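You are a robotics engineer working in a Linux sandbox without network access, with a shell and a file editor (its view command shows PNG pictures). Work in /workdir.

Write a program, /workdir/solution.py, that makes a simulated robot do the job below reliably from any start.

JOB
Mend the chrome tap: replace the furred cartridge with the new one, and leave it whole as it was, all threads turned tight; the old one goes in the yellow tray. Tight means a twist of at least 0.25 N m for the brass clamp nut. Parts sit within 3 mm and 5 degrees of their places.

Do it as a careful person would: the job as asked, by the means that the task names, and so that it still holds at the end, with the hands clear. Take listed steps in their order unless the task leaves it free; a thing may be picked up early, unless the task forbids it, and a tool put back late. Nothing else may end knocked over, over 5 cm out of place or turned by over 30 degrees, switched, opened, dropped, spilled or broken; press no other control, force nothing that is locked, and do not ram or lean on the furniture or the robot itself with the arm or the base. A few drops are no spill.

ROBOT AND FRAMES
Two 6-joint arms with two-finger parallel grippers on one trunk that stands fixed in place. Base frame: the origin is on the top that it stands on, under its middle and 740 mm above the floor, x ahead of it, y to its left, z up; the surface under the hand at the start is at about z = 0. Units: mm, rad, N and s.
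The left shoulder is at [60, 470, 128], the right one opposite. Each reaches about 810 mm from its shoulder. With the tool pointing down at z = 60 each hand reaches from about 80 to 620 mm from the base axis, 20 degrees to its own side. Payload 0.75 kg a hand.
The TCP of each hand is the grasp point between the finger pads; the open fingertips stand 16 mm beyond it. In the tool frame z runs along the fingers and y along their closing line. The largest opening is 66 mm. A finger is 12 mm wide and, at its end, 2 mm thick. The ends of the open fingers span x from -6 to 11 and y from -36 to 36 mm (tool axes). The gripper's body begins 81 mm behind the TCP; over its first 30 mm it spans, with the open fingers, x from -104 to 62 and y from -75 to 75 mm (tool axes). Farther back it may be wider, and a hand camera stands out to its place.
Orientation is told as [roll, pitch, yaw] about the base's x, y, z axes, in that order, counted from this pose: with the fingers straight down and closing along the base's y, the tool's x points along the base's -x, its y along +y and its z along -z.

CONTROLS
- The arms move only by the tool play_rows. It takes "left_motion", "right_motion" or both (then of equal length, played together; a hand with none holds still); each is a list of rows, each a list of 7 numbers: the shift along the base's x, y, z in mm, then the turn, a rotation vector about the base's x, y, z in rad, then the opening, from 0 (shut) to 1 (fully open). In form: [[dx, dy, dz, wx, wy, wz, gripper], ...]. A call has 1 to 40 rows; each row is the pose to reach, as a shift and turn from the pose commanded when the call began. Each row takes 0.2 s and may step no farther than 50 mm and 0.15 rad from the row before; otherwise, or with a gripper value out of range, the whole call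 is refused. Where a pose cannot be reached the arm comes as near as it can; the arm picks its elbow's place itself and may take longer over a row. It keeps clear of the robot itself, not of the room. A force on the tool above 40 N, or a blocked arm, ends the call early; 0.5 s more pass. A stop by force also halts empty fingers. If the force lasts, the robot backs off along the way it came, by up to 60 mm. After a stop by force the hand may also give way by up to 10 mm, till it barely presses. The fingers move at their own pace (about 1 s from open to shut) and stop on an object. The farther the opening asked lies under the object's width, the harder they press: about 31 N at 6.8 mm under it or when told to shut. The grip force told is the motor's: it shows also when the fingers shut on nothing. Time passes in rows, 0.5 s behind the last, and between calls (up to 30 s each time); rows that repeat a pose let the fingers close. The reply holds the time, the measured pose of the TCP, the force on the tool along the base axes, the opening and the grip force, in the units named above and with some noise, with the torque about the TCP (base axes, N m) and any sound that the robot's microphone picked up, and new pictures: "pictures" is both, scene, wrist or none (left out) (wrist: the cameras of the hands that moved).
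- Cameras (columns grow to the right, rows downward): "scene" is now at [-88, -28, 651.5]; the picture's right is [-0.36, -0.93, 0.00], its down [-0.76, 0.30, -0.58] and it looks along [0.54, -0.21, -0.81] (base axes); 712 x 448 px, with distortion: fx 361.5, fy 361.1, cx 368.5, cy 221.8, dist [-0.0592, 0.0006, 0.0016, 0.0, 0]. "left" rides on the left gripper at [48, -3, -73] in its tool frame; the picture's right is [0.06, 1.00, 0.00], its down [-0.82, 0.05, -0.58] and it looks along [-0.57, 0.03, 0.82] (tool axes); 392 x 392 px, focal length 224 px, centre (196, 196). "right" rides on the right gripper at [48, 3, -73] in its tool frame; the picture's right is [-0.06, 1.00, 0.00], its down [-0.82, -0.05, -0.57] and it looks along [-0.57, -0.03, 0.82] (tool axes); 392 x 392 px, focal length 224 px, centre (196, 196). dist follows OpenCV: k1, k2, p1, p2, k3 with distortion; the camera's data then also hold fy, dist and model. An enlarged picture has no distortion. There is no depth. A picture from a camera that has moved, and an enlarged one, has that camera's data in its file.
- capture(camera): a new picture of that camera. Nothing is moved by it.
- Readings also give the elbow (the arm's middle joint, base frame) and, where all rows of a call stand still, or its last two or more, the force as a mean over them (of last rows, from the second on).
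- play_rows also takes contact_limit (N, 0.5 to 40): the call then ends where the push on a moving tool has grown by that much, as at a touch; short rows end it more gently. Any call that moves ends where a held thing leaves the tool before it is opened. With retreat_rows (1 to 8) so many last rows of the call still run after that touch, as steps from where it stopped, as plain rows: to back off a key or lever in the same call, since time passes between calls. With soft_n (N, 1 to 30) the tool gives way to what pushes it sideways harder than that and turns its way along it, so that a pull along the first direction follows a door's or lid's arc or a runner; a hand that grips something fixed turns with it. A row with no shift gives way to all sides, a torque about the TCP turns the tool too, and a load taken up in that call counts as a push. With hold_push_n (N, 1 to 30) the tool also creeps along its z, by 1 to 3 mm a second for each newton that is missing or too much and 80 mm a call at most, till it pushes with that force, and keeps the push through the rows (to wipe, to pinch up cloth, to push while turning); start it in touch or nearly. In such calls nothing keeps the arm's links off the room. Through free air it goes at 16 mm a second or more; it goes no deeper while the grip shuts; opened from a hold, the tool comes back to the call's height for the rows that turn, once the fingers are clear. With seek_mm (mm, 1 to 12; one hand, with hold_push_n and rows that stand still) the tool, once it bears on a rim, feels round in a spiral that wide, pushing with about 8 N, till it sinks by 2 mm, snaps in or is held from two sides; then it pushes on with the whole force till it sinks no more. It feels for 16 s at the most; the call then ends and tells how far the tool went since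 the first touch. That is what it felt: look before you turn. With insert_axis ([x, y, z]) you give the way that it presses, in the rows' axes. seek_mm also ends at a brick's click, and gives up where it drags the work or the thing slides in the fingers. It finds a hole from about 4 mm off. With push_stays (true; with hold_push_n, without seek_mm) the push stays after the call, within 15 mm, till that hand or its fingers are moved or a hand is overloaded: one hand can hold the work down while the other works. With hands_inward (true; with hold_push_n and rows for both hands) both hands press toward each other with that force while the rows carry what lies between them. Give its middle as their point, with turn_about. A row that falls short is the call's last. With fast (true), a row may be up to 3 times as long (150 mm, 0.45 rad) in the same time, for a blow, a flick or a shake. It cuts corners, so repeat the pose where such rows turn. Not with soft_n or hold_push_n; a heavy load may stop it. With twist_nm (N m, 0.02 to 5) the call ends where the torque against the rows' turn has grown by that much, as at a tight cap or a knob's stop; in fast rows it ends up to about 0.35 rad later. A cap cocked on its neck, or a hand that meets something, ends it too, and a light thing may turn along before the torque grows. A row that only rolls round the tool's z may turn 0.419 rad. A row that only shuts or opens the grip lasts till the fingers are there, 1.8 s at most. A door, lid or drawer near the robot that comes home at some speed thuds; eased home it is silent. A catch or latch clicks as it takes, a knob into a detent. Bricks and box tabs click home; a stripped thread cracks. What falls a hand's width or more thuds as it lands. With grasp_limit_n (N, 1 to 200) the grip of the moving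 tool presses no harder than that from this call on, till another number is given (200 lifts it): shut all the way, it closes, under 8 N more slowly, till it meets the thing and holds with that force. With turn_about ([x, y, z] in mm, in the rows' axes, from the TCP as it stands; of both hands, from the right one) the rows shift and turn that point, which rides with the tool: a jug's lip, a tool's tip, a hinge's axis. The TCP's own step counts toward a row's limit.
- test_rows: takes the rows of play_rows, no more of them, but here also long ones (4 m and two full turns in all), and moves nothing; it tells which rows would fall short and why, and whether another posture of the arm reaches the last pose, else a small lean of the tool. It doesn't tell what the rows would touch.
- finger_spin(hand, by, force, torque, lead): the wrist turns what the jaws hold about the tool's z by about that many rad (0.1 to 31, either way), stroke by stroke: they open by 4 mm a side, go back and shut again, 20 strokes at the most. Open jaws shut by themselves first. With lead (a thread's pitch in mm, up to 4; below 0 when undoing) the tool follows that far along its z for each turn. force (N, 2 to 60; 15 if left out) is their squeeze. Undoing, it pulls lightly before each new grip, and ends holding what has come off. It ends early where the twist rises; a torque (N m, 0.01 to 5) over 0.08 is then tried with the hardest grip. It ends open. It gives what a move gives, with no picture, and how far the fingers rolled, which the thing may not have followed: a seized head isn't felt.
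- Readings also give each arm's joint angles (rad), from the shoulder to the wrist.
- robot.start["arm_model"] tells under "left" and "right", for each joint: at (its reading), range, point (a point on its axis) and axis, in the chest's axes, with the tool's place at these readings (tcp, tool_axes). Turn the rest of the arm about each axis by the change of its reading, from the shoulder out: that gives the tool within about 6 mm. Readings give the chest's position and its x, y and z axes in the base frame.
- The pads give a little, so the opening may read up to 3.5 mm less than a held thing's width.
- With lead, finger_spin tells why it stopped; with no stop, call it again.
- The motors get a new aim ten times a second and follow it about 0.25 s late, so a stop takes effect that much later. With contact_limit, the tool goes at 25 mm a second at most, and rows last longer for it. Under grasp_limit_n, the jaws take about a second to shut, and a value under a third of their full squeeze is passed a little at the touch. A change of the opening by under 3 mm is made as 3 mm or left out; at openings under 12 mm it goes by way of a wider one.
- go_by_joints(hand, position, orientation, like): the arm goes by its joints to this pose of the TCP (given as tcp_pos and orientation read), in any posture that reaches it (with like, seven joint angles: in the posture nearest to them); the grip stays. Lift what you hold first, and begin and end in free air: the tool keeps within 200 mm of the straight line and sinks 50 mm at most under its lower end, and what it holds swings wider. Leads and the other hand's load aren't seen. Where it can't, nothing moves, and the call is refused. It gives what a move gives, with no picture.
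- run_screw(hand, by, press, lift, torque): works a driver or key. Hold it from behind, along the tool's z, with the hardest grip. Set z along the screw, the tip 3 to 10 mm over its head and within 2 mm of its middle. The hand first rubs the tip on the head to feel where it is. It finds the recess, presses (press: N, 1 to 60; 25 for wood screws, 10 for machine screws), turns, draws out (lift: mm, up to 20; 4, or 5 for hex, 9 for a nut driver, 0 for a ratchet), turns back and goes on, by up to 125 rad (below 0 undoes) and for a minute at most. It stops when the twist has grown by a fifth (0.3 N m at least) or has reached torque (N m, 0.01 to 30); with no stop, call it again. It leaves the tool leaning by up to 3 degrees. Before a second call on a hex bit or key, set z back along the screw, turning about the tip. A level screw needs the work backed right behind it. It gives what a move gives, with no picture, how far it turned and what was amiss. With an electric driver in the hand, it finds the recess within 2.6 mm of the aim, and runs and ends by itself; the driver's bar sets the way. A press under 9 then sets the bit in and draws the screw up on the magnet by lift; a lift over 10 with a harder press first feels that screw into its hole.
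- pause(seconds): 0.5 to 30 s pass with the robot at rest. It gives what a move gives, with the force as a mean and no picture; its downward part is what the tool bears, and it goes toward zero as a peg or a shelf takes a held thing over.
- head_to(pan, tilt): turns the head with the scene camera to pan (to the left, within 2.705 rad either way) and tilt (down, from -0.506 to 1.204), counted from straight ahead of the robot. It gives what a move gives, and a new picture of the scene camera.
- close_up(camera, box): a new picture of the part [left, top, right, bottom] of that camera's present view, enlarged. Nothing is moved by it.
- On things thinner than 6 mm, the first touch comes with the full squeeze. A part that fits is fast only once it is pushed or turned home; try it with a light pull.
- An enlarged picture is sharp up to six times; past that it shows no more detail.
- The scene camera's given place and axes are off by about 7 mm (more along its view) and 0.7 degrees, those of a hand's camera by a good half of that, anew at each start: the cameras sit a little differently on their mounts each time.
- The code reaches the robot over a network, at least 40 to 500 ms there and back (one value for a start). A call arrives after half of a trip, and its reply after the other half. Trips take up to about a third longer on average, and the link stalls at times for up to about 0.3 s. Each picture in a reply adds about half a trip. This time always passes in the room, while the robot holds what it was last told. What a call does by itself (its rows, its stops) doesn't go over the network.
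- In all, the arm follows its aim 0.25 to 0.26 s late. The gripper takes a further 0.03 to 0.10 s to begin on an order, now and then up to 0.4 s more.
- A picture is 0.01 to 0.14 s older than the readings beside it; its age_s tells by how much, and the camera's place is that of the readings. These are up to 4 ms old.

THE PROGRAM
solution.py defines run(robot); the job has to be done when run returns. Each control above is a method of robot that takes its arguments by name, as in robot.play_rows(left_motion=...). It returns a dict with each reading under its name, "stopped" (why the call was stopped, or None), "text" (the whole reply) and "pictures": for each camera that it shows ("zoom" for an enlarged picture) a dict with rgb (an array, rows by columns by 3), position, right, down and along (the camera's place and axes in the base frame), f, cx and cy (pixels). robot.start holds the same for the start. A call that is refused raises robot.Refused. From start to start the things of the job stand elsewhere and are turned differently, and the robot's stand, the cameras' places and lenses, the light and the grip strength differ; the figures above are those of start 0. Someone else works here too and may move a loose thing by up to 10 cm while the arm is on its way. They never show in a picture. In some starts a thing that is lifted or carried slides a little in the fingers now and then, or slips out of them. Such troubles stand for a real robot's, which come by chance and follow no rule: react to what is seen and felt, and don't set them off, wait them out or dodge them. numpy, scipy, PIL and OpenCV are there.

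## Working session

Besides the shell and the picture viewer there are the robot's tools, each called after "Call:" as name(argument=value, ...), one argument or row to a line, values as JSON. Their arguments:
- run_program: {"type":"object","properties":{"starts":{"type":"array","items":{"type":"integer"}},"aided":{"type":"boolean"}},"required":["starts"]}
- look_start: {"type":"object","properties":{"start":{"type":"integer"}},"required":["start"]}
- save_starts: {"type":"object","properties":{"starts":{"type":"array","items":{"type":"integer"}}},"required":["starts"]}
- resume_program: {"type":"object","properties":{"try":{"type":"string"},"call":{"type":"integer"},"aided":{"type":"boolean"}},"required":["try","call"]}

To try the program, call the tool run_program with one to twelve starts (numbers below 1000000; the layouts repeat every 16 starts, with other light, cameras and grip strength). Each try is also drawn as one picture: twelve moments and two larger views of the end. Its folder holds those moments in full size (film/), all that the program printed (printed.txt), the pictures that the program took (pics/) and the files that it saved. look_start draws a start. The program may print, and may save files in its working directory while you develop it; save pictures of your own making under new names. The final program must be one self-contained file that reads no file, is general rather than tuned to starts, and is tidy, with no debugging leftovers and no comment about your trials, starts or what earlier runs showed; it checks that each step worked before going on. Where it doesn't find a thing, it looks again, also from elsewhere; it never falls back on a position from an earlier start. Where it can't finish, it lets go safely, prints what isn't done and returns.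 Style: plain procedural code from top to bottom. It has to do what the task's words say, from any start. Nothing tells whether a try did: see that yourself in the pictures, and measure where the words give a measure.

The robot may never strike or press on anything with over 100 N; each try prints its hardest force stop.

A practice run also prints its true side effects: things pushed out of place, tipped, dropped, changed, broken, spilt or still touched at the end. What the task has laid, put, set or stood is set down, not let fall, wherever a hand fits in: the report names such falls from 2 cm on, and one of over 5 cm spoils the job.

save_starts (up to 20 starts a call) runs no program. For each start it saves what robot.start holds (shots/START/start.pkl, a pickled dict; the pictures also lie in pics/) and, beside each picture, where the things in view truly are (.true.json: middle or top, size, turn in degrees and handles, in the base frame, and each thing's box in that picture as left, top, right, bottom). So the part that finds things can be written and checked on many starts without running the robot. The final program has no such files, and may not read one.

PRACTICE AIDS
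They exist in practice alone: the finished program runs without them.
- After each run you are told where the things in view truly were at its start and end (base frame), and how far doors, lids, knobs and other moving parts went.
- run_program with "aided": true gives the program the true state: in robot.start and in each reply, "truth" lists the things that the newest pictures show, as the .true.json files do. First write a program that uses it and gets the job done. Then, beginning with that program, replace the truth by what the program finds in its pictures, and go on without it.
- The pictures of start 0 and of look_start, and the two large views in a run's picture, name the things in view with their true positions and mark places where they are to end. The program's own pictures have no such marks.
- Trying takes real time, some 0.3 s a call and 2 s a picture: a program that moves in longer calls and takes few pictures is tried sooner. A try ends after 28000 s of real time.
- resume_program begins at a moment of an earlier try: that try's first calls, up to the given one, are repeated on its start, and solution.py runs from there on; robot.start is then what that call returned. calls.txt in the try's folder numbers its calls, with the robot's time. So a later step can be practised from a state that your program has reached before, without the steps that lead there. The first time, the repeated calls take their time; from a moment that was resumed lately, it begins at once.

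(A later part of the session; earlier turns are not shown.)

```bash
cd /workdir; ls; ls dev; wc -l dev/*.py; cat dev/build.sh; cat dev/m1.py
```

```text
__pycache__
dev
mont.py
pics
runs
shots
solution.py
start0
an.py
build.sh
core.py
devlog.py
e11.py
e12.py
e13.py
e14.py
e15.py
e16.py
edge.py
head.py
lab.py
lg.py
lib0.py
m1.py
old
parts.py
plot.py
shapes.py
steps.py
t30.py
t31.py
t32.py
t33.py
t34.py
t35.py
t36.py
t37.py
t38.py
t39.py
t40.py
t41.py
t42.py
t43.py
tr.py
vis.py
   37 dev/an.py
  304 dev/core.py
   84 dev/devlog.py
   15 dev/e11.py
    5 dev/e12.py
   18 dev/e13.py
    9 dev/e14.py
   12 dev/e15.py
   37 dev/e16.py
   64 dev/edge.py
   27 dev/head.py
   23 dev/lab.py
    9 dev/lg.py
   48 dev/lib0.py
   12 dev/m1.py
  353 dev/parts.py
   17 dev/plot.py
   95 dev/shapes.py
  262 dev/steps.py
   28 dev/t30.py
   15 dev/t31.py
   13 dev/t32.py
    9 dev/t33.py
   22 dev/t34.py
    6 dev/t35.py
    6 dev/t36.py
   19 dev/t37.py
   23 dev/t38.py
   20 dev/t39.py
   15 dev/t40.py
   15 dev/t41.py
   16 dev/t42.py
   16 dev/t43.py
    7 dev/tr.py
  153 dev/vis.py
 1814 total
#!/bin/bash
# build.sh main.py [state.pkl]
cd /workdir/dev
( cat head.py; for f in vis.py edge.py core.py shapes.py parts.py $(ls steps.py 2>/dev/null) devlog.py; do cat $f; echo; echo; done
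python3 -c "
import sys,zlib,base64
print('STATE=',repr(base64.b64encode(zlib.compress(open('/workdir/'+sys.argv[1],'rb').read())).decode()) if len(sys.argv)>1 else None)" $2
cat $1 ) > ../solution.py
python3 -m py_compile ../solution.py
def run(robot):
    job=dev_job(robot)
    try:
        get_ready(job)
        for name in ('lever','shroud','nut','ring'): strip(job,name)
        remove_old(job);fetch(job,'right','cartridge');put_in(job);turn_home(job)
        for name in ('ring','nut','shroud','lever'): refit(job,name)
        withdraw(job,'left')
        print('done')
    except Exception as e:
        say(traceback.format_exc()[-600:]);print('FAILED',job['robot'].n,repr(e))
        picture(job,'scene')
```

```bash
cd /workdir/dev; cat head.py vis.py edge.py
```

```text
import cv2
import numpy as np
from scipy.ndimage import map_coordinates
from scipy.optimize import least_squares
from scipy.spatial.transform import Rotation as Rot

DOWN = np.diag([-1., 1., -1.])
TURNING = [0, 1, 3, 4, 5, 6]
FRICTION = np.array([1.5, 12, 7, 4, 5, 3]) / 1000
GIVE = np.array([5, 6.5, 6.5, 30, 19, 30]) / 1000
STRAIGHTEST = .36
VIEW = [49, 0, 343, 294]
STATIONS = dict(
    left=[([-30, 90, 205], -70, 0), ([-10, 75, 200], -125, 0), ([-60, 40, 205], -25, 0), ([-70, 30, 205], 25, 0),
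          ([-20, 30, 210], -50, 12), ([-50, 150, 200], -70, 15), ([-10, 150, 110], -90, 5), ([-90, 140, 100], -50, 10)],
    right=[([-60, -110, 200], 60, 0), ([-30, -115, 190], 120, 0), ([-110, -70, 205], 5, 0), ([-50, -120, 200], 65, 15),
           ([-60, -150, 150], 70, 5), ([-120, -110, 140], 40, 0)])


class Trouble(Exception):
    pass


class Slipped(Trouble):
    pass


MAT_Z, SLAB_Z = 9., 29.
SLAB = np.array([65., 90.])      # half sizes of the slab
RES = 2.                         # map pixels per mm
PAD = np.array([90., 115.])


def pose(R, p):
    T = np.eye(4)
    T[:3, :3], T[:3, 3] = R, p
    return T


def inv(T):
    return pose(T[:3, :3].T, -T[:3, :3].T @ T[:3, 3])


def apply(T, X):
    return np.asarray(X, float) @ T[:3, :3].T + T[:3, 3]


def small(v):
    return pose(Rot.from_rotvec(v[3:]).as_matrix(), v[:3])


def told_pose(pic):
    return pose(Rot.from_matrix(np.array([pic['right'], pic['down'], pic['along']]).T).as_matrix(), pic['position'])


def lens(pic):
    return np.array([[pic['f'], 0, pic['cx'] - .5], [0, pic.get('fy', pic['f']), pic['cy'] - .5], [0, 0, 1.]])


def project(K, T, X):
    c = apply(inv(T), X) @ K.T
    return c[..., :2] / np.maximum(c[..., 2:], 1e-6)


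def plane_to_pixels(K, T, z):
    W = inv(T)
    return K @ np.c_[W[:3, 0], W[:3, 1], W[:3, 2] * z + W[:3, 3]]


def warp_points(H, xy):
    q = np.c_[xy, np.ones(len(xy))] @ H.T
    return q[:, :2] / q[:, 2:]


def top_view(img, H, half, res):
    """img redrawn on a plane: columns run along x, rows along y, both from -half."""
    A = np.array([[1 / res, 0, -half[0]], [0, 1 / res, -half[1]], [0, 0, 1]])
    size = tuple(int(2 * h * res) + 1 for h in half)
    return cv2.warpPerspective(img.astype(np.float32), H @ A, size, flags=cv2.INTER_LINEAR | cv2.WARP_INVERSE_MAP)


def grain(g, res):
    g = np.sqrt(np.maximum(g, 0) + 4)
    return cv2.GaussianBlur(g, (0, 0), .7 * res) - cv2.GaussianBlur(g, (0, 0), 4 * res)


def square_up(img, H):
    """Shift, turn and scale H till the slab's side edges and far edge lie where they belong."""
    for reach in (22, 5, 3):
        top = top_view(img, H, PAD, RES)
        core = top[int((PAD[1] - 60) * RES):int((PAD[1] + 60) * RES), int((PAD[0] - 35) * RES):int((PAD[0] + 35) * RES)]
        k = np.median(core[..., 1] / (core[..., 0] + 1))
        teal = top[..., 1] - k * top[..., 0]
        s = np.arange(-reach - 4, reach + 4.01, .25)
        rows, gaps = [], []
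        for mid, n, half in [((x, 90 * y), (0, y), 9) for x in (-18, 0, 18) for y in (-1, 1)] + [((65, y), (1, 0), 6) for y in (-50, 50)]:
            mid, n = np.array(mid, float), np.array(n, float)
            t = np.array([-n[1], n[0]])
            P = (mid + s[:, None, None] * n + np.linspace(-half, half, 25)[:, None] * t + PAD) * RES
            prof = map_coordinates(teal, [P[..., 1], P[..., 0]], order=1, mode='nearest').mean(1)
            step = np.convolve(prof, np.r_[np.ones(8), -np.ones(8)], 'same')
            step[:16] = step[-16:] = 0
            i = int(np.argmax(step))
            lo, hi = prof[i - 10:i - 5].mean(), prof[i + 5:i + 10].mean()
            gaps.append(s[i + 5] - .125 - .25 * np.clip((prof[i - 5:i + 5] - lo) / (hi - lo + 1e-6), 0, 1).sum())
            rows.append([n[0], n[1], mid @ n, n[1] * mid[0] - n[0] * mid[1]])
        fit = least_squares(lambda v: np.array(rows) @ v - gaps, np.zeros(4), loss='soft_l1', f_scale=.5)
        x, y, a, b = fit.x
        H = H @ np.array([[1 + a, -b, x], [b, 1 + a, y], [0, 0, 1]])
    return H, fit.fun


def make_map(img, H):
    """The slab's grain from above and the spots on it that are matched."""
    g = grain(top_view(img.mean(2), H, PAD, RES), RES)
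    spots = np.array([(x, y) for x in np.arange(-56, 57, 7.) for y in np.arange(-80, 81, 7.27)])
    return dict(fine=g, coarse=g[::2, ::2].copy(), spots=np.round(spots))


def match(slab, gray, K, T, res, size, reach, least):
    """Slab spots and the pixels that show them, searched round where the pose T puts them."""
    H = plane_to_pixels(K, T, SLAB_Z)
    ref = slab['fine' if res == RES else 'coarse']
    half = PAD + reach
    scale = np.linalg.norm(T[:3, 3] - [0, 0, SLAB_Z]) / K[0, 0] * res
    if scale < .8:
        gray = cv2.GaussianBlur(gray, (0, 0), .45 / scale)
    g = grain(top_view(gray, H, half, res), res)
    h, r = int(size * res), int(reach * res)
    spots, seen = [], []
    for xy in slab['spots'][::1 if reach < 8 else 2]:
        if (np.abs(xy) + size > SLAB).any():
            continue
        u, v = ((xy + PAD) * res).astype(int)
        c = cv2.matchTemplate(g[v - h:v + h + 2 * r + 1, u - h:u + h + 2 * r + 1], ref[v - h:v + h + 1, u - h:u + h + 1], cv2.TM_CCOEFF_NORMED)
        _, best, _, (i, j) = cv2.minMaxLoc(c)
        if best < least or not (0 < i < 2 * r and 0 < j < 2 * r):
            continue
        sub = [.5 * (a - b) / (a + b - 2 * best - 1e-9) for a, b in ((c[j, i - 1], c[j, i + 1]), (c[j - 1, i], c[j + 1, i]))]
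        spots.append(xy)
        seen.append(xy + (np.array([i, j]) + sub - r) / res)
    return np.array(spots).reshape(-1, 2), np.array(seen).reshape(-1, 2), H


def locate(slab, pic, guess, wide=True):
    """The true pose of a camera from the slab's grain, with the matches used; None where too little is seen."""
    gray, K, T = pic['rgb'].astype(np.float32).mean(2), lens(pic), guess
    for res, size, reach, least, tol in ([(1, 11, 45, .5, 3.)] if wide else []) + [(1, 9, 10, .6, 1.2), (2, 7, 3, .75, .6), (2, 7, 2, .8, .4)]:
        spots, seen, H = match(slab, gray, K, T, res, size, reach, least)
        if len(spots) < 6:
            return None
        _, ok = cv2.estimateAffine2D(spots, seen, ransacReprojThreshold=tol, maxIters=3000)
        if ok is None or ok.sum() < 6:
            return None
        ok = ok.ravel() > 0 if reach > 2 else np.ones(len(ok), bool)
        spots, px = spots[ok], warp_points(H, seen[ok])
        X, mm = np.c_[spots, np.full(len(spots), SLAB_Z)], np.linalg.norm(T[:3, 3] - [0, 0, SLAB_Z]) / K[0, 0]
        prior = np.repeat([.01, 2.], 3) * tol / 3
        fit = least_squares(lambda v: np.r_[(project(K, T @ small(v), X) - px).ravel() * mm, v * prior], np.zeros(6), loss='soft_l1', f_scale=tol / 4, x_scale=[100] * 3 + [1] * 3)
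        T = T @ small(fit.x)
    good = np.hypot(*fit.fun[:-6].reshape(-1, 2).T) < .45
    if good.sum() < 12:
        return None
    cov = np.linalg.inv(fit.jac.T @ fit.jac) * np.mean(fit.fun[:-6].reshape(-1, 2)[good] ** 2) * 4
    return dict(T=T, K=K, spots=spots[good], px=px[good], mm=mm, rms=np.sqrt(np.mean(fit.fun[:-6].reshape(-1, 2)[good] ** 2)), sigma=np.degrees(np.sqrt(np.trace(cov[3:, 3:]))))


def true_shape(views):
    """The stretch, shear and keystone of the map that make all views of it agree."""
    def bend(v):
        return np.array([[1 + v[0], v[1], 0], [0, 1, 0], [v[2] / 100, v[3] / 100, 1]])

    def gaps(v):
        out = [v[:4] * 5]
        for k, w in enumerate(views):
            X = np.c_[warp_points(bend(v), w['spots']), np.full(len(w['spots']), SLAB_Z)]
            out.append((project(w['K'], w['T'] @ small(v[4 + 6 * k:10 + 6 * k]), X) - w['px']).ravel() * w['mm'])
        return np.concatenate(out)
    fit = least_squares(gaps, np.zeros(4 + 6 * len(views)), x_scale='jac')
    return bend(fit.x)
def slopes(pic, blur=1.):
    g = cv2.GaussianBlur(np.sqrt(pic['rgb'].astype(np.float32) + 4), (0, 0), blur)
    return cv2.Sobel(g, cv2.CV_32F, 1, 0, scale=.125 * blur), cv2.Sobel(g, cv2.CV_32F, 0, 1, scale=.125 * blur)


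def sample(img, px):
    flat = px.reshape(-1, px.shape[-2], 2).astype(np.float32)
    return cv2.remap(img, flat[..., 0], flat[..., 1], cv2.INTER_LINEAR).reshape(px.shape[:-1] + img.shape[2:])


def edge_strength(slope, px, normal):
    """How strongly the colour changes at these pixels across, and not along, the expected edge."""
    gx, gy = sample(slope[0], px), sample(slope[1], px)
    nx, ny = normal[..., :1], normal[..., 1:]
    return np.maximum(np.linalg.norm(gx * nx + gy * ny, axis=-1) - np.linalg.norm(gy * nx - gx * ny, axis=-1), 0)


def line(a, b, n=12):
    a, b = np.array(a, float), np.array(b, float)
    return np.c_[a + np.linspace(.08, .92, n)[:, None] * (b - a), np.tile((b - a) / np.linalg.norm(b - a), (n, 1))]


def circle(r, z, start=0, end=360, n=60):
    a = np.radians(np.linspace(start, end, n, endpoint=False))
    return np.c_[r * np.cos(a), r * np.sin(a), np.full(n, z), -np.sin(a), np.cos(a), np.zeros(n)]


def drawn(K, T, outline):
    """Pixels and pixel normals of an outline (rows of point and direction) for a camera at T."""
    px = project(K, T, outline[..., :3])
    t = project(K, T, outline[..., :3] + .05 * outline[..., 3:]) - px
    return px, t[..., ::-1] * [1, -1] / (np.linalg.norm(t, axis=-1, keepdims=True) + 1e-12)


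def fit_outline(views, spread, tries=(), reaches=(8, 5, 3, 2), cap=.25):
    """Find the numbers v that lay outlines on the pictures' edges.

    Each view is (picture, function of v that gives pixels and normals). The best of the tries is refined;
    spread says how far each number is expected from zero. Gives v and the share of the outline that was seen.
    """
    spread = np.array(spread, float)
    v = np.zeros(len(spread))
    if len(tries):
        coarse = [slopes(pic, 2.) for pic, _ in views]
        score = [np.mean([np.minimum(edge_strength(s, *draw(t)), cap).mean() for s, (_, draw) in zip(coarse, views)]) for t in tries]
        v = np.array(tries[int(np.argmax(score))], float)
    fine = [slopes(pic, 1.2) for pic, _ in views]
    for reach in reaches:
        s = np.arange(-reach, reach + .01, .25)
        marks = []
        for slope, (_, draw) in zip(fine, views):
            px, n = draw(v)
            e = edge_strength(slope, px[:, None] + s[:, None] * n[:, None], n[:, None])
            i = np.argmax(e * (1 - .5 * (s / reach) ** 2), 1)
            peak = e[np.arange(len(i)), i]
            weight = np.clip(peak / (.4 * cap), 0, 1) * (np.abs(s[i]) < reach)
            marks.append((px + s[i, None] * n, n, weight))

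        def gaps(u):
            return np.concatenate([((draw(u * spread)[0] - at) * n).sum(1) * w for (_, draw), (at, n, w) in zip(views, marks)] + [.3 * u])
        fit = least_squares(gaps, v / spread, loss='cauchy', f_scale=max(.6, reach / 4), diff_step=1e-4, x_scale=1.)
        v = fit.x * spread
    weight = np.concatenate([m[2] for m in marks])
    return v, np.mean((np.abs(fit.fun[:len(weight)]) < 1.2 * weight) & (weight > .4))
```

```bash
cd /workdir/dev; cat core.py
```

```text
def rotation(v):
    return cv2.Rodrigues(np.asarray(v, float))[0]


def rotation_vector(R):
    return Rot.from_matrix(R).as_rotvec()


def aimed(p, yaw, tilt=0.):
    """Tool pose at p, turned by yaw about the vertical, the fingers swung forward by tilt (degrees)."""
    return pose(rotation([0, 0, np.radians(yaw)]) @ rotation([0, -np.radians(tilt), 0]) @ DOWN, p)


def moved(T, shift):
    return pose(T[:3, :3], T[:3, 3] + shift)


def turned(T, angle):
    """T turned about its own z axis (degrees)."""
    return T @ small([0, 0, 0, 0, 0, np.radians(angle)])


def gap(A, B):
    """Shift and rotation vector that lead from pose B to pose A."""
    return np.r_[A[:3, 3] - B[:3, 3], rotation_vector(A[:3, :3] @ B[:3, :3].T)]


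def act(job, control, **arguments):
    reply = getattr(job['robot'], control)(**arguments)
    if 'left_tcp_pos' in reply:
        job['now'] = reply
    job['heard'] += ' '.join(text for text in reply['text'].split('\n') if text.startswith('heard'))
    return reply


def read_pose(job, hand):
    now = job['now']
    return pose(Rot.from_euler('xyz', now[hand + '_orientation']).as_matrix() @ DOWN, now[hand + '_tcp_pos'])


def new_arm(job, hand):
    start = job['now']
    model, chest = start['arm_model'][hand], np.array(start['chest position'], float)
    axes = np.array(model['axis'], float)[TURNING]
    return dict(at=np.array(model['at'], float)[TURNING], points=np.array(model['point'], float)[TURNING] + chest,
                axes=axes / np.linalg.norm(axes, axis=1, keepdims=True), range=np.array(model['range'], float)[TURNING],
                home=pose(Rot.from_matrix(np.array(model['tool_axes']).T).as_matrix(), np.array(model['tcp']) + chest),
                mount=inv(read_pose(job, hand)) @ told_pose(start['pictures'][hand]),
                errors=np.zeros(24), trim=np.eye(4), views=[], grip=1., axis=DOWN[:, 2], load=None)


def chain(arm, q):
    """Tool pose and Jacobian at the joint angles q."""
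    T, axes, points = np.eye(4), [], []
    for angle, axis, point in zip(q - arm['at'], arm['axes'], arm['points']):
        axes.append(T[:3, :3] @ axis)
        points.append(apply(T, point))
        R = rotation(axis * angle)
        T = T @ pose(R, point - R @ point)
    T = T @ arm['home']
    return T, np.r_[np.cross(axes, T[:3, 3] - points).T, np.transpose(axes)]


def joints(job, hand):
    """The joint readings, made to agree with the finer reading of the tool's pose."""
    q, weight = np.array(job['now'][hand + '_joint angles'], float)[TURNING], np.repeat([1., 200.], 3)
    T, J = chain(job[hand], q)
    J = J * weight[:, None]
    return q + np.linalg.solve(J.T @ J + 3000 * np.eye(6), J.T @ (gap(read_pose(job, hand), T) * weight))


def bent_tool(job, arm, q, errors):
    """The tool in the tap's frame, given the joints' offsets and sag and the errors of foot and flange."""
    T, J = chain(arm, q)
    load = -(J[:3] + np.cross(J[3:].T, -110 * T[:3, 2]).T)[2] / 500
    return small(errors[12:18]) @ job['base'] @ chain(arm, q + errors[:6] + errors[6:12] * load)[0] @ small(np.r_[errors[18:21], 0, 0, 0])


def tool_at(job, hand, q):
    return job[hand]['trim'] @ bent_tool(job, job[hand], q, job[hand]['errors'])


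def tool(job, hand):
    return tool_at(job, hand, joints(job, hand))


def calibrate(job, hand):
    arm = job[hand]
    spread = np.r_[[.05] * 6, 0.001, .03, .05, .03, .03, .001, 8, 8, 8, .006, .006, .02, .3, .3, .7, .007, .007, .007]

    def camera(errors):
        tips = pose(np.eye(3), [0, 0, 16])
        return tips @ small(np.r_[0, 0, 0, errors[21:]]) @ inv(tips) @ arm['finger_mount']

    def gaps(u):
        errors = u * spread
        return np.r_[np.ravel([gap(bent_tool(job, arm, w['q'], errors) @ camera(errors), w['T']) / np.repeat([.4, .0017], 3) / max(1, w['sigma'] / .15) for w in arm['views']]), u]
    fit = least_squares(gaps, arm['errors'] / spread, loss='soft_l1', f_scale=2., max_nfev=12)
    arm['errors'], arm['trim'] = fit.x * spread, np.eye(4)
    arm['mount'] = camera(arm['errors'])
    return np.sqrt(np.mean(fit.fun[:-24] ** 2))


def joints_for(job, hand, goal, q=None):
    """Joint angles that bring the true tool to the goal, and what is left over in mm; at the end of its reach the tool leans."""
    arm, weight = job[hand], np.repeat([1., 70.], 3)
    q = joints(job, hand) if q is None else q
    for _ in range(30):
        miss, J = gap(goal, tool_at(job, hand, q)) * weight, chain(arm, q)[1] * weight[:, None]
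        step = np.linalg.solve(J.T @ J + 2 * np.eye(6), J.T @ miss)
        if q[2] + step[2] < STRAIGHTEST:
            others, bend = J * (np.arange(6) != 2), STRAIGHTEST - q[2]
            step = np.linalg.solve(others.T @ others + 2 * np.eye(6), others.T @ (miss - J[:, 2] * bend))
            step[2] = bend
        q = np.clip(q + step / max(1, np.abs(step).max() / .4), *arm['range'].T)
        if np.abs(step).max() < 1e-4:
            break
    return q, np.linalg.norm(miss)


def play(job, hand, steps, grip=None, **options):
    arm = job[hand]
    if grip is not None:
        arm['grip'] = float(grip)
    reply = act(job, 'play_rows', **{hand + '_motion': [[float(x) for x in s] + [arm['grip']] for s in steps]}, **options)
    arm['axis'] = read_pose(job, hand)[:3, 2] if 'the measured one' in reply['text'] else rotation(steps[-1][3:]) @ arm['axis']
    return reply


def ramp(change, pace=25.):
    n = max(1, int(np.ceil(max(np.linalg.norm(change[:3]) / min(pace, 30), np.linalg.norm(change[3:]) / min(.095, pace / 180)))))
    return [change * (i + 1) / n for i in range(n)]


def lag(job, hand, q):
    """How far friction holds each joint behind its aim, as the motors' torques tell."""
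    T, J = chain(job[hand], q)
    at_wrist = J[:3] + np.cross(J[3:].T, -199.7 * T[:3, 2]).T
    return -GIVE * (at_wrist.T @ job['now'][hand + '_contact_force'] / 1000 + J[3:].T @ job['now'][hand + '_wrist_torque'])


def go(job, hand, goal, pace=25., grip=None):
    """Move the true tool straight to the goal, each joint's aim leading by what its friction takes."""
    arm, start, q = job[hand], tool(job, hand), joints(job, hand)
    behind = np.clip(lag(job, hand, q), -FRICTION, FRICTION)
    rows, moving, stirred = [], np.zeros(6), np.zeros(6)
    for step in ramp(gap(goal, start), pace):
        on_way, last = pose(rotation(step[3:]) @ start[:3, :3], start[:3, 3] + step[:3]), q
        q, short = joints_for(job, hand, on_way, last)
        if short > 15:
            raise Trouble('the %s hand cannot reach %s' % (hand, on_way[:3, 3].round()))
        moving = np.clip(moving + (q - last) / .04, -1, 1)
        stirred = np.maximum(stirred, np.abs(moving))
        rows.append(gap(chain(arm, q + FRICTION * moving - stirred * behind)[0], read_pose(job, hand)))
    play(job, hand, rows, grip)


def row_for(job, hand, change):
    """The row that moves the true tool by a small shift and turn."""
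    arm, here = job[hand], tool(job, hand)
    q = joints_for(job, hand, pose(rotation(change[3:]) @ here[:3, :3], here[:3, 3] + change[:3]))[0]
    return gap(chain(arm, q)[0], chain(arm, joints(job, hand))[0])


def picture(job, camera, box=None):
    if box is None:
        return act(job, 'capture', camera=camera)['pictures'][camera]
    return act(job, 'close_up', camera=camera, box=[int(round(b)) for b in box])['pictures']['zoom']


def finger_outline(width):
    out = []
    for side in (-1, 1):
        m = np.array([1, side, 1.])
        front, back = np.array([4.8, width / 2, 16]), np.array([-4.8, width / 2 - .1, 16])
        out += [line(front * m, back * m), line((front + [0, 2, 0]) * m, (front + [3.52, 8.41, -16]) * m), line(back * m, (back + [-6.19, 1.67, -16]) * m)]
    return np.vstack(out) + [4.05, 0, -.8, 0, 0, 0]


def find_fingers(job, hand, stations):
    """Learn where the hand's camera sits from the fingertips in its picture, seen at one of these tool poses."""
    arm = job[hand]
    tries = [(x, y, z, 0, 0, 0) for x in np.arange(-12, 12.1, .75) for y in np.arange(-12, 12.1, .75) for z in range(-12, 13, 3)]
    for station in stations:
        go(job, hand, station, 40)
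        views = []
        for opening in (.35, 1.):
            play(job, hand, [np.zeros(6)] * 2, opening)
            pic = picture(job, hand, [88, 68, 304, 284])
            outline = finger_outline(job['now'][hand + '_gripper_width'])
            views.append((pic, lambda v, K=lens(pic), outline=outline: drawn(K, arm['mount'] @ small(v), outline)))
        v, seen = fit_outline(views, [5, 5, 5, .004, .004, .007], tries)
        if seen > .7:
            arm['finger_mount'] = arm['mount'] = arm['mount'] @ small(v)
            return
    raise Trouble('the %s camera does not make out its fingers' % hand)


def on_plane(pic, middle, z, half, res):
    """A camera's picture redrawn on the level plane at z round middle (base frame), lens distortion removed."""
    x, y = np.meshgrid(*[np.arange(-h, h + 1e-6, 1 / res) + m for h, m in zip(half, middle)])
    c = apply(inv(told_pose(pic)), np.stack([x, y, np.full_like(x, z)], -1))
    px = cv2.projectPoints(c.reshape(-1, 3), np.zeros(3), np.zeros(3), lens(pic), np.array(pic.get('dist', np.zeros(5)), float))[0]
    return sample(pic['rgb'].astype(np.float32), px.reshape(x.shape + (2,)))


def box_round(pic, points, aspect=1.):
    """A box of the given shape in this camera's view that holds these points of its own frame."""
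    px = cv2.projectPoints(np.array(points, float), np.zeros(3), np.zeros(3), lens(pic), np.array(pic.get('dist', np.zeros(5)), float))[0][:, 0]
    size = np.array(pic['rgb'].shape[1::-1], float)
    half = np.minimum(max(np.ptp(px[:, 0]) / aspect, np.ptp(px[:, 1])) / 2 * np.array([aspect, 1]), size / 2)
    mid = np.clip((px.min(0) + px.max(0)) / 2, half, size - half)
    return np.r_[mid - half, mid + half]


def find_slab(pic):
    """Middle and turn of the granite slab, told from the teal mat that it stands on."""
    res, middle, half = .5, np.array([330., 0.]), np.array([330., 480.])
    top = cv2.GaussianBlur(on_plane(pic, middle, MAT_Z, half, res), (0, 0), 1)
    green = np.log((top[..., 1] + 3) / (top[..., 0] + 3))
    green = (green - np.median(green[top[..., 1] > 30])) * (top[..., 1] > .8 * top[..., 2]) * (top[..., 1] > 15)
    for share in (.7, .6, .8, .5):
        teal = (green > share * cv2.blur(green, (120, 70)).max()).astype(np.uint8)
        teal = cv2.morphologyEx(teal, cv2.MORPH_OPEN, np.ones((3, 3), np.uint8))
        for contour in cv2.findContours(teal, cv2.RETR_EXTERNAL, cv2.CHAIN_APPROX_NONE)[0]:
            centre, size, angle = cv2.minAreaRect(contour)
            if abs(max(size) / res - 588) < 30 and abs(min(size) / res - 318) < 25:
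                turn = np.radians((angle + 45) % 90 - 45)
                return np.array(centre) / res - half + middle + rotation([0, 0, turn])[:2, :2] @ [40, 0], turn
    return None


def map_slab(job):
    for pan, tilt in ((0, .95), (0, .8), (.3, .95), (-.3, .95)):
        pic = act(job, 'head_to', pan=pan, tilt=tilt)['pictures']['scene']
        found = find_slab(pic)
        if found is None:
            continue
        job['base'] = pose(np.eye(3), np.r_[-found[0], 0])
        job['base'] = small([0, 0, 0, 0, 0, -found[1]]) @ job['base']
        corners = [(x, y, SLAB_Z) for x in (-88, 88) for y in (-113, 113)]
        near = picture(job, 'scene', box_round(pic, apply(inv(job['base'] @ told_pose(pic)), corners), 1.59))
        H, misfit = square_up(near['rgb'], plane_to_pixels(lens(near), job['base'] @ told_pose(near), SLAB_Z))
        if np.abs(misfit).max() < 2:
            job['slab'] = make_map(near['rgb'], H)
            job['slab'].update(rgb=near['rgb'], H=H)
            job['overview'] = pic
            return
    raise Trouble('the tap was not found')


def survey(job, hand, stations):
    """Learn how the arm truly stands from pictures of the slab, taken at these tool poses."""
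    arm = job[hand]
    for station in stations:
        if joints_for(job, hand, station)[1] > 1:
            continue
        go(job, hand, station, 35)
        act(job, 'pause', seconds=.5)
        pic, q = picture(job, hand, VIEW), joints(job, hand)
        view = locate(job['slab'], pic, tool_at(job, hand, q) @ arm['mount'])
        if view is not None:
            arm['views'].append(dict(view, q=q, pic=pic))
            if len(arm['views']) < 3:
                calibrate(job, hand)
    if len(arm['views']) < 4:
        raise Trouble('the %s camera does not make out the slab' % hand)


def refine_map(job, hand):
    arm, slab = job[hand], job['slab']
    for _ in range(2):
        slab['H'] = square_up(slab['rgb'], slab['H'] @ np.linalg.inv(true_shape(arm['views'])))[0]
        slab.update(make_map(slab['rgb'], slab['H']))
        for view in arm['views']:
            view.update(locate(slab, view['pic'], view['T'], False) or {})


def look(job, hand, box=VIEW):
    """A picture of the hand's camera with its true pose, which is checked against the slab where that shows."""
    act(job, 'pause', seconds=.5)
    arm, pic = job[hand], picture(job, hand, box)
    reckoned = bent_tool(job, arm, joints(job, hand), arm['errors'])
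    view = locate(job['slab'], pic, tool(job, hand) @ arm['mount'], False) if box is VIEW else None
    if view is not None and view['sigma'] < (.7 if np.hypot(*reckoned[:2, 3]) < 40 else .3):
        arm['trim'] = small(gap(view['T'] @ inv(reckoned @ arm['mount']), np.eye(4)))
    pic['T'] = tool(job, hand) @ arm['mount']
    return pic


def get_ready(job):
    for hand in ('left', 'right'):
        job[hand] = new_arm(job, hand)
    job['base'] = np.eye(4)
    for hand, side in (('left', 1), ('right', -1)):
        go(job, hand, aimed([210, 320 * side, 280], -45 * side), 30)
    map_slab(job)
    for hand, side in (('left', 1), ('right', -1)):
        find_fingers(job, hand, [aimed([x, 200 * side, 200], yaw * side) for x, yaw in ((-100, -60), (-150, -10), (-60, -90))])
        survey(job, hand, [aimed(*station) for station in STATIONS[hand]])
        if hand == 'left':
            refine_map(job, hand)
        calibrate(job, hand)
        go(job, hand, rest_pose(hand), 30)
```

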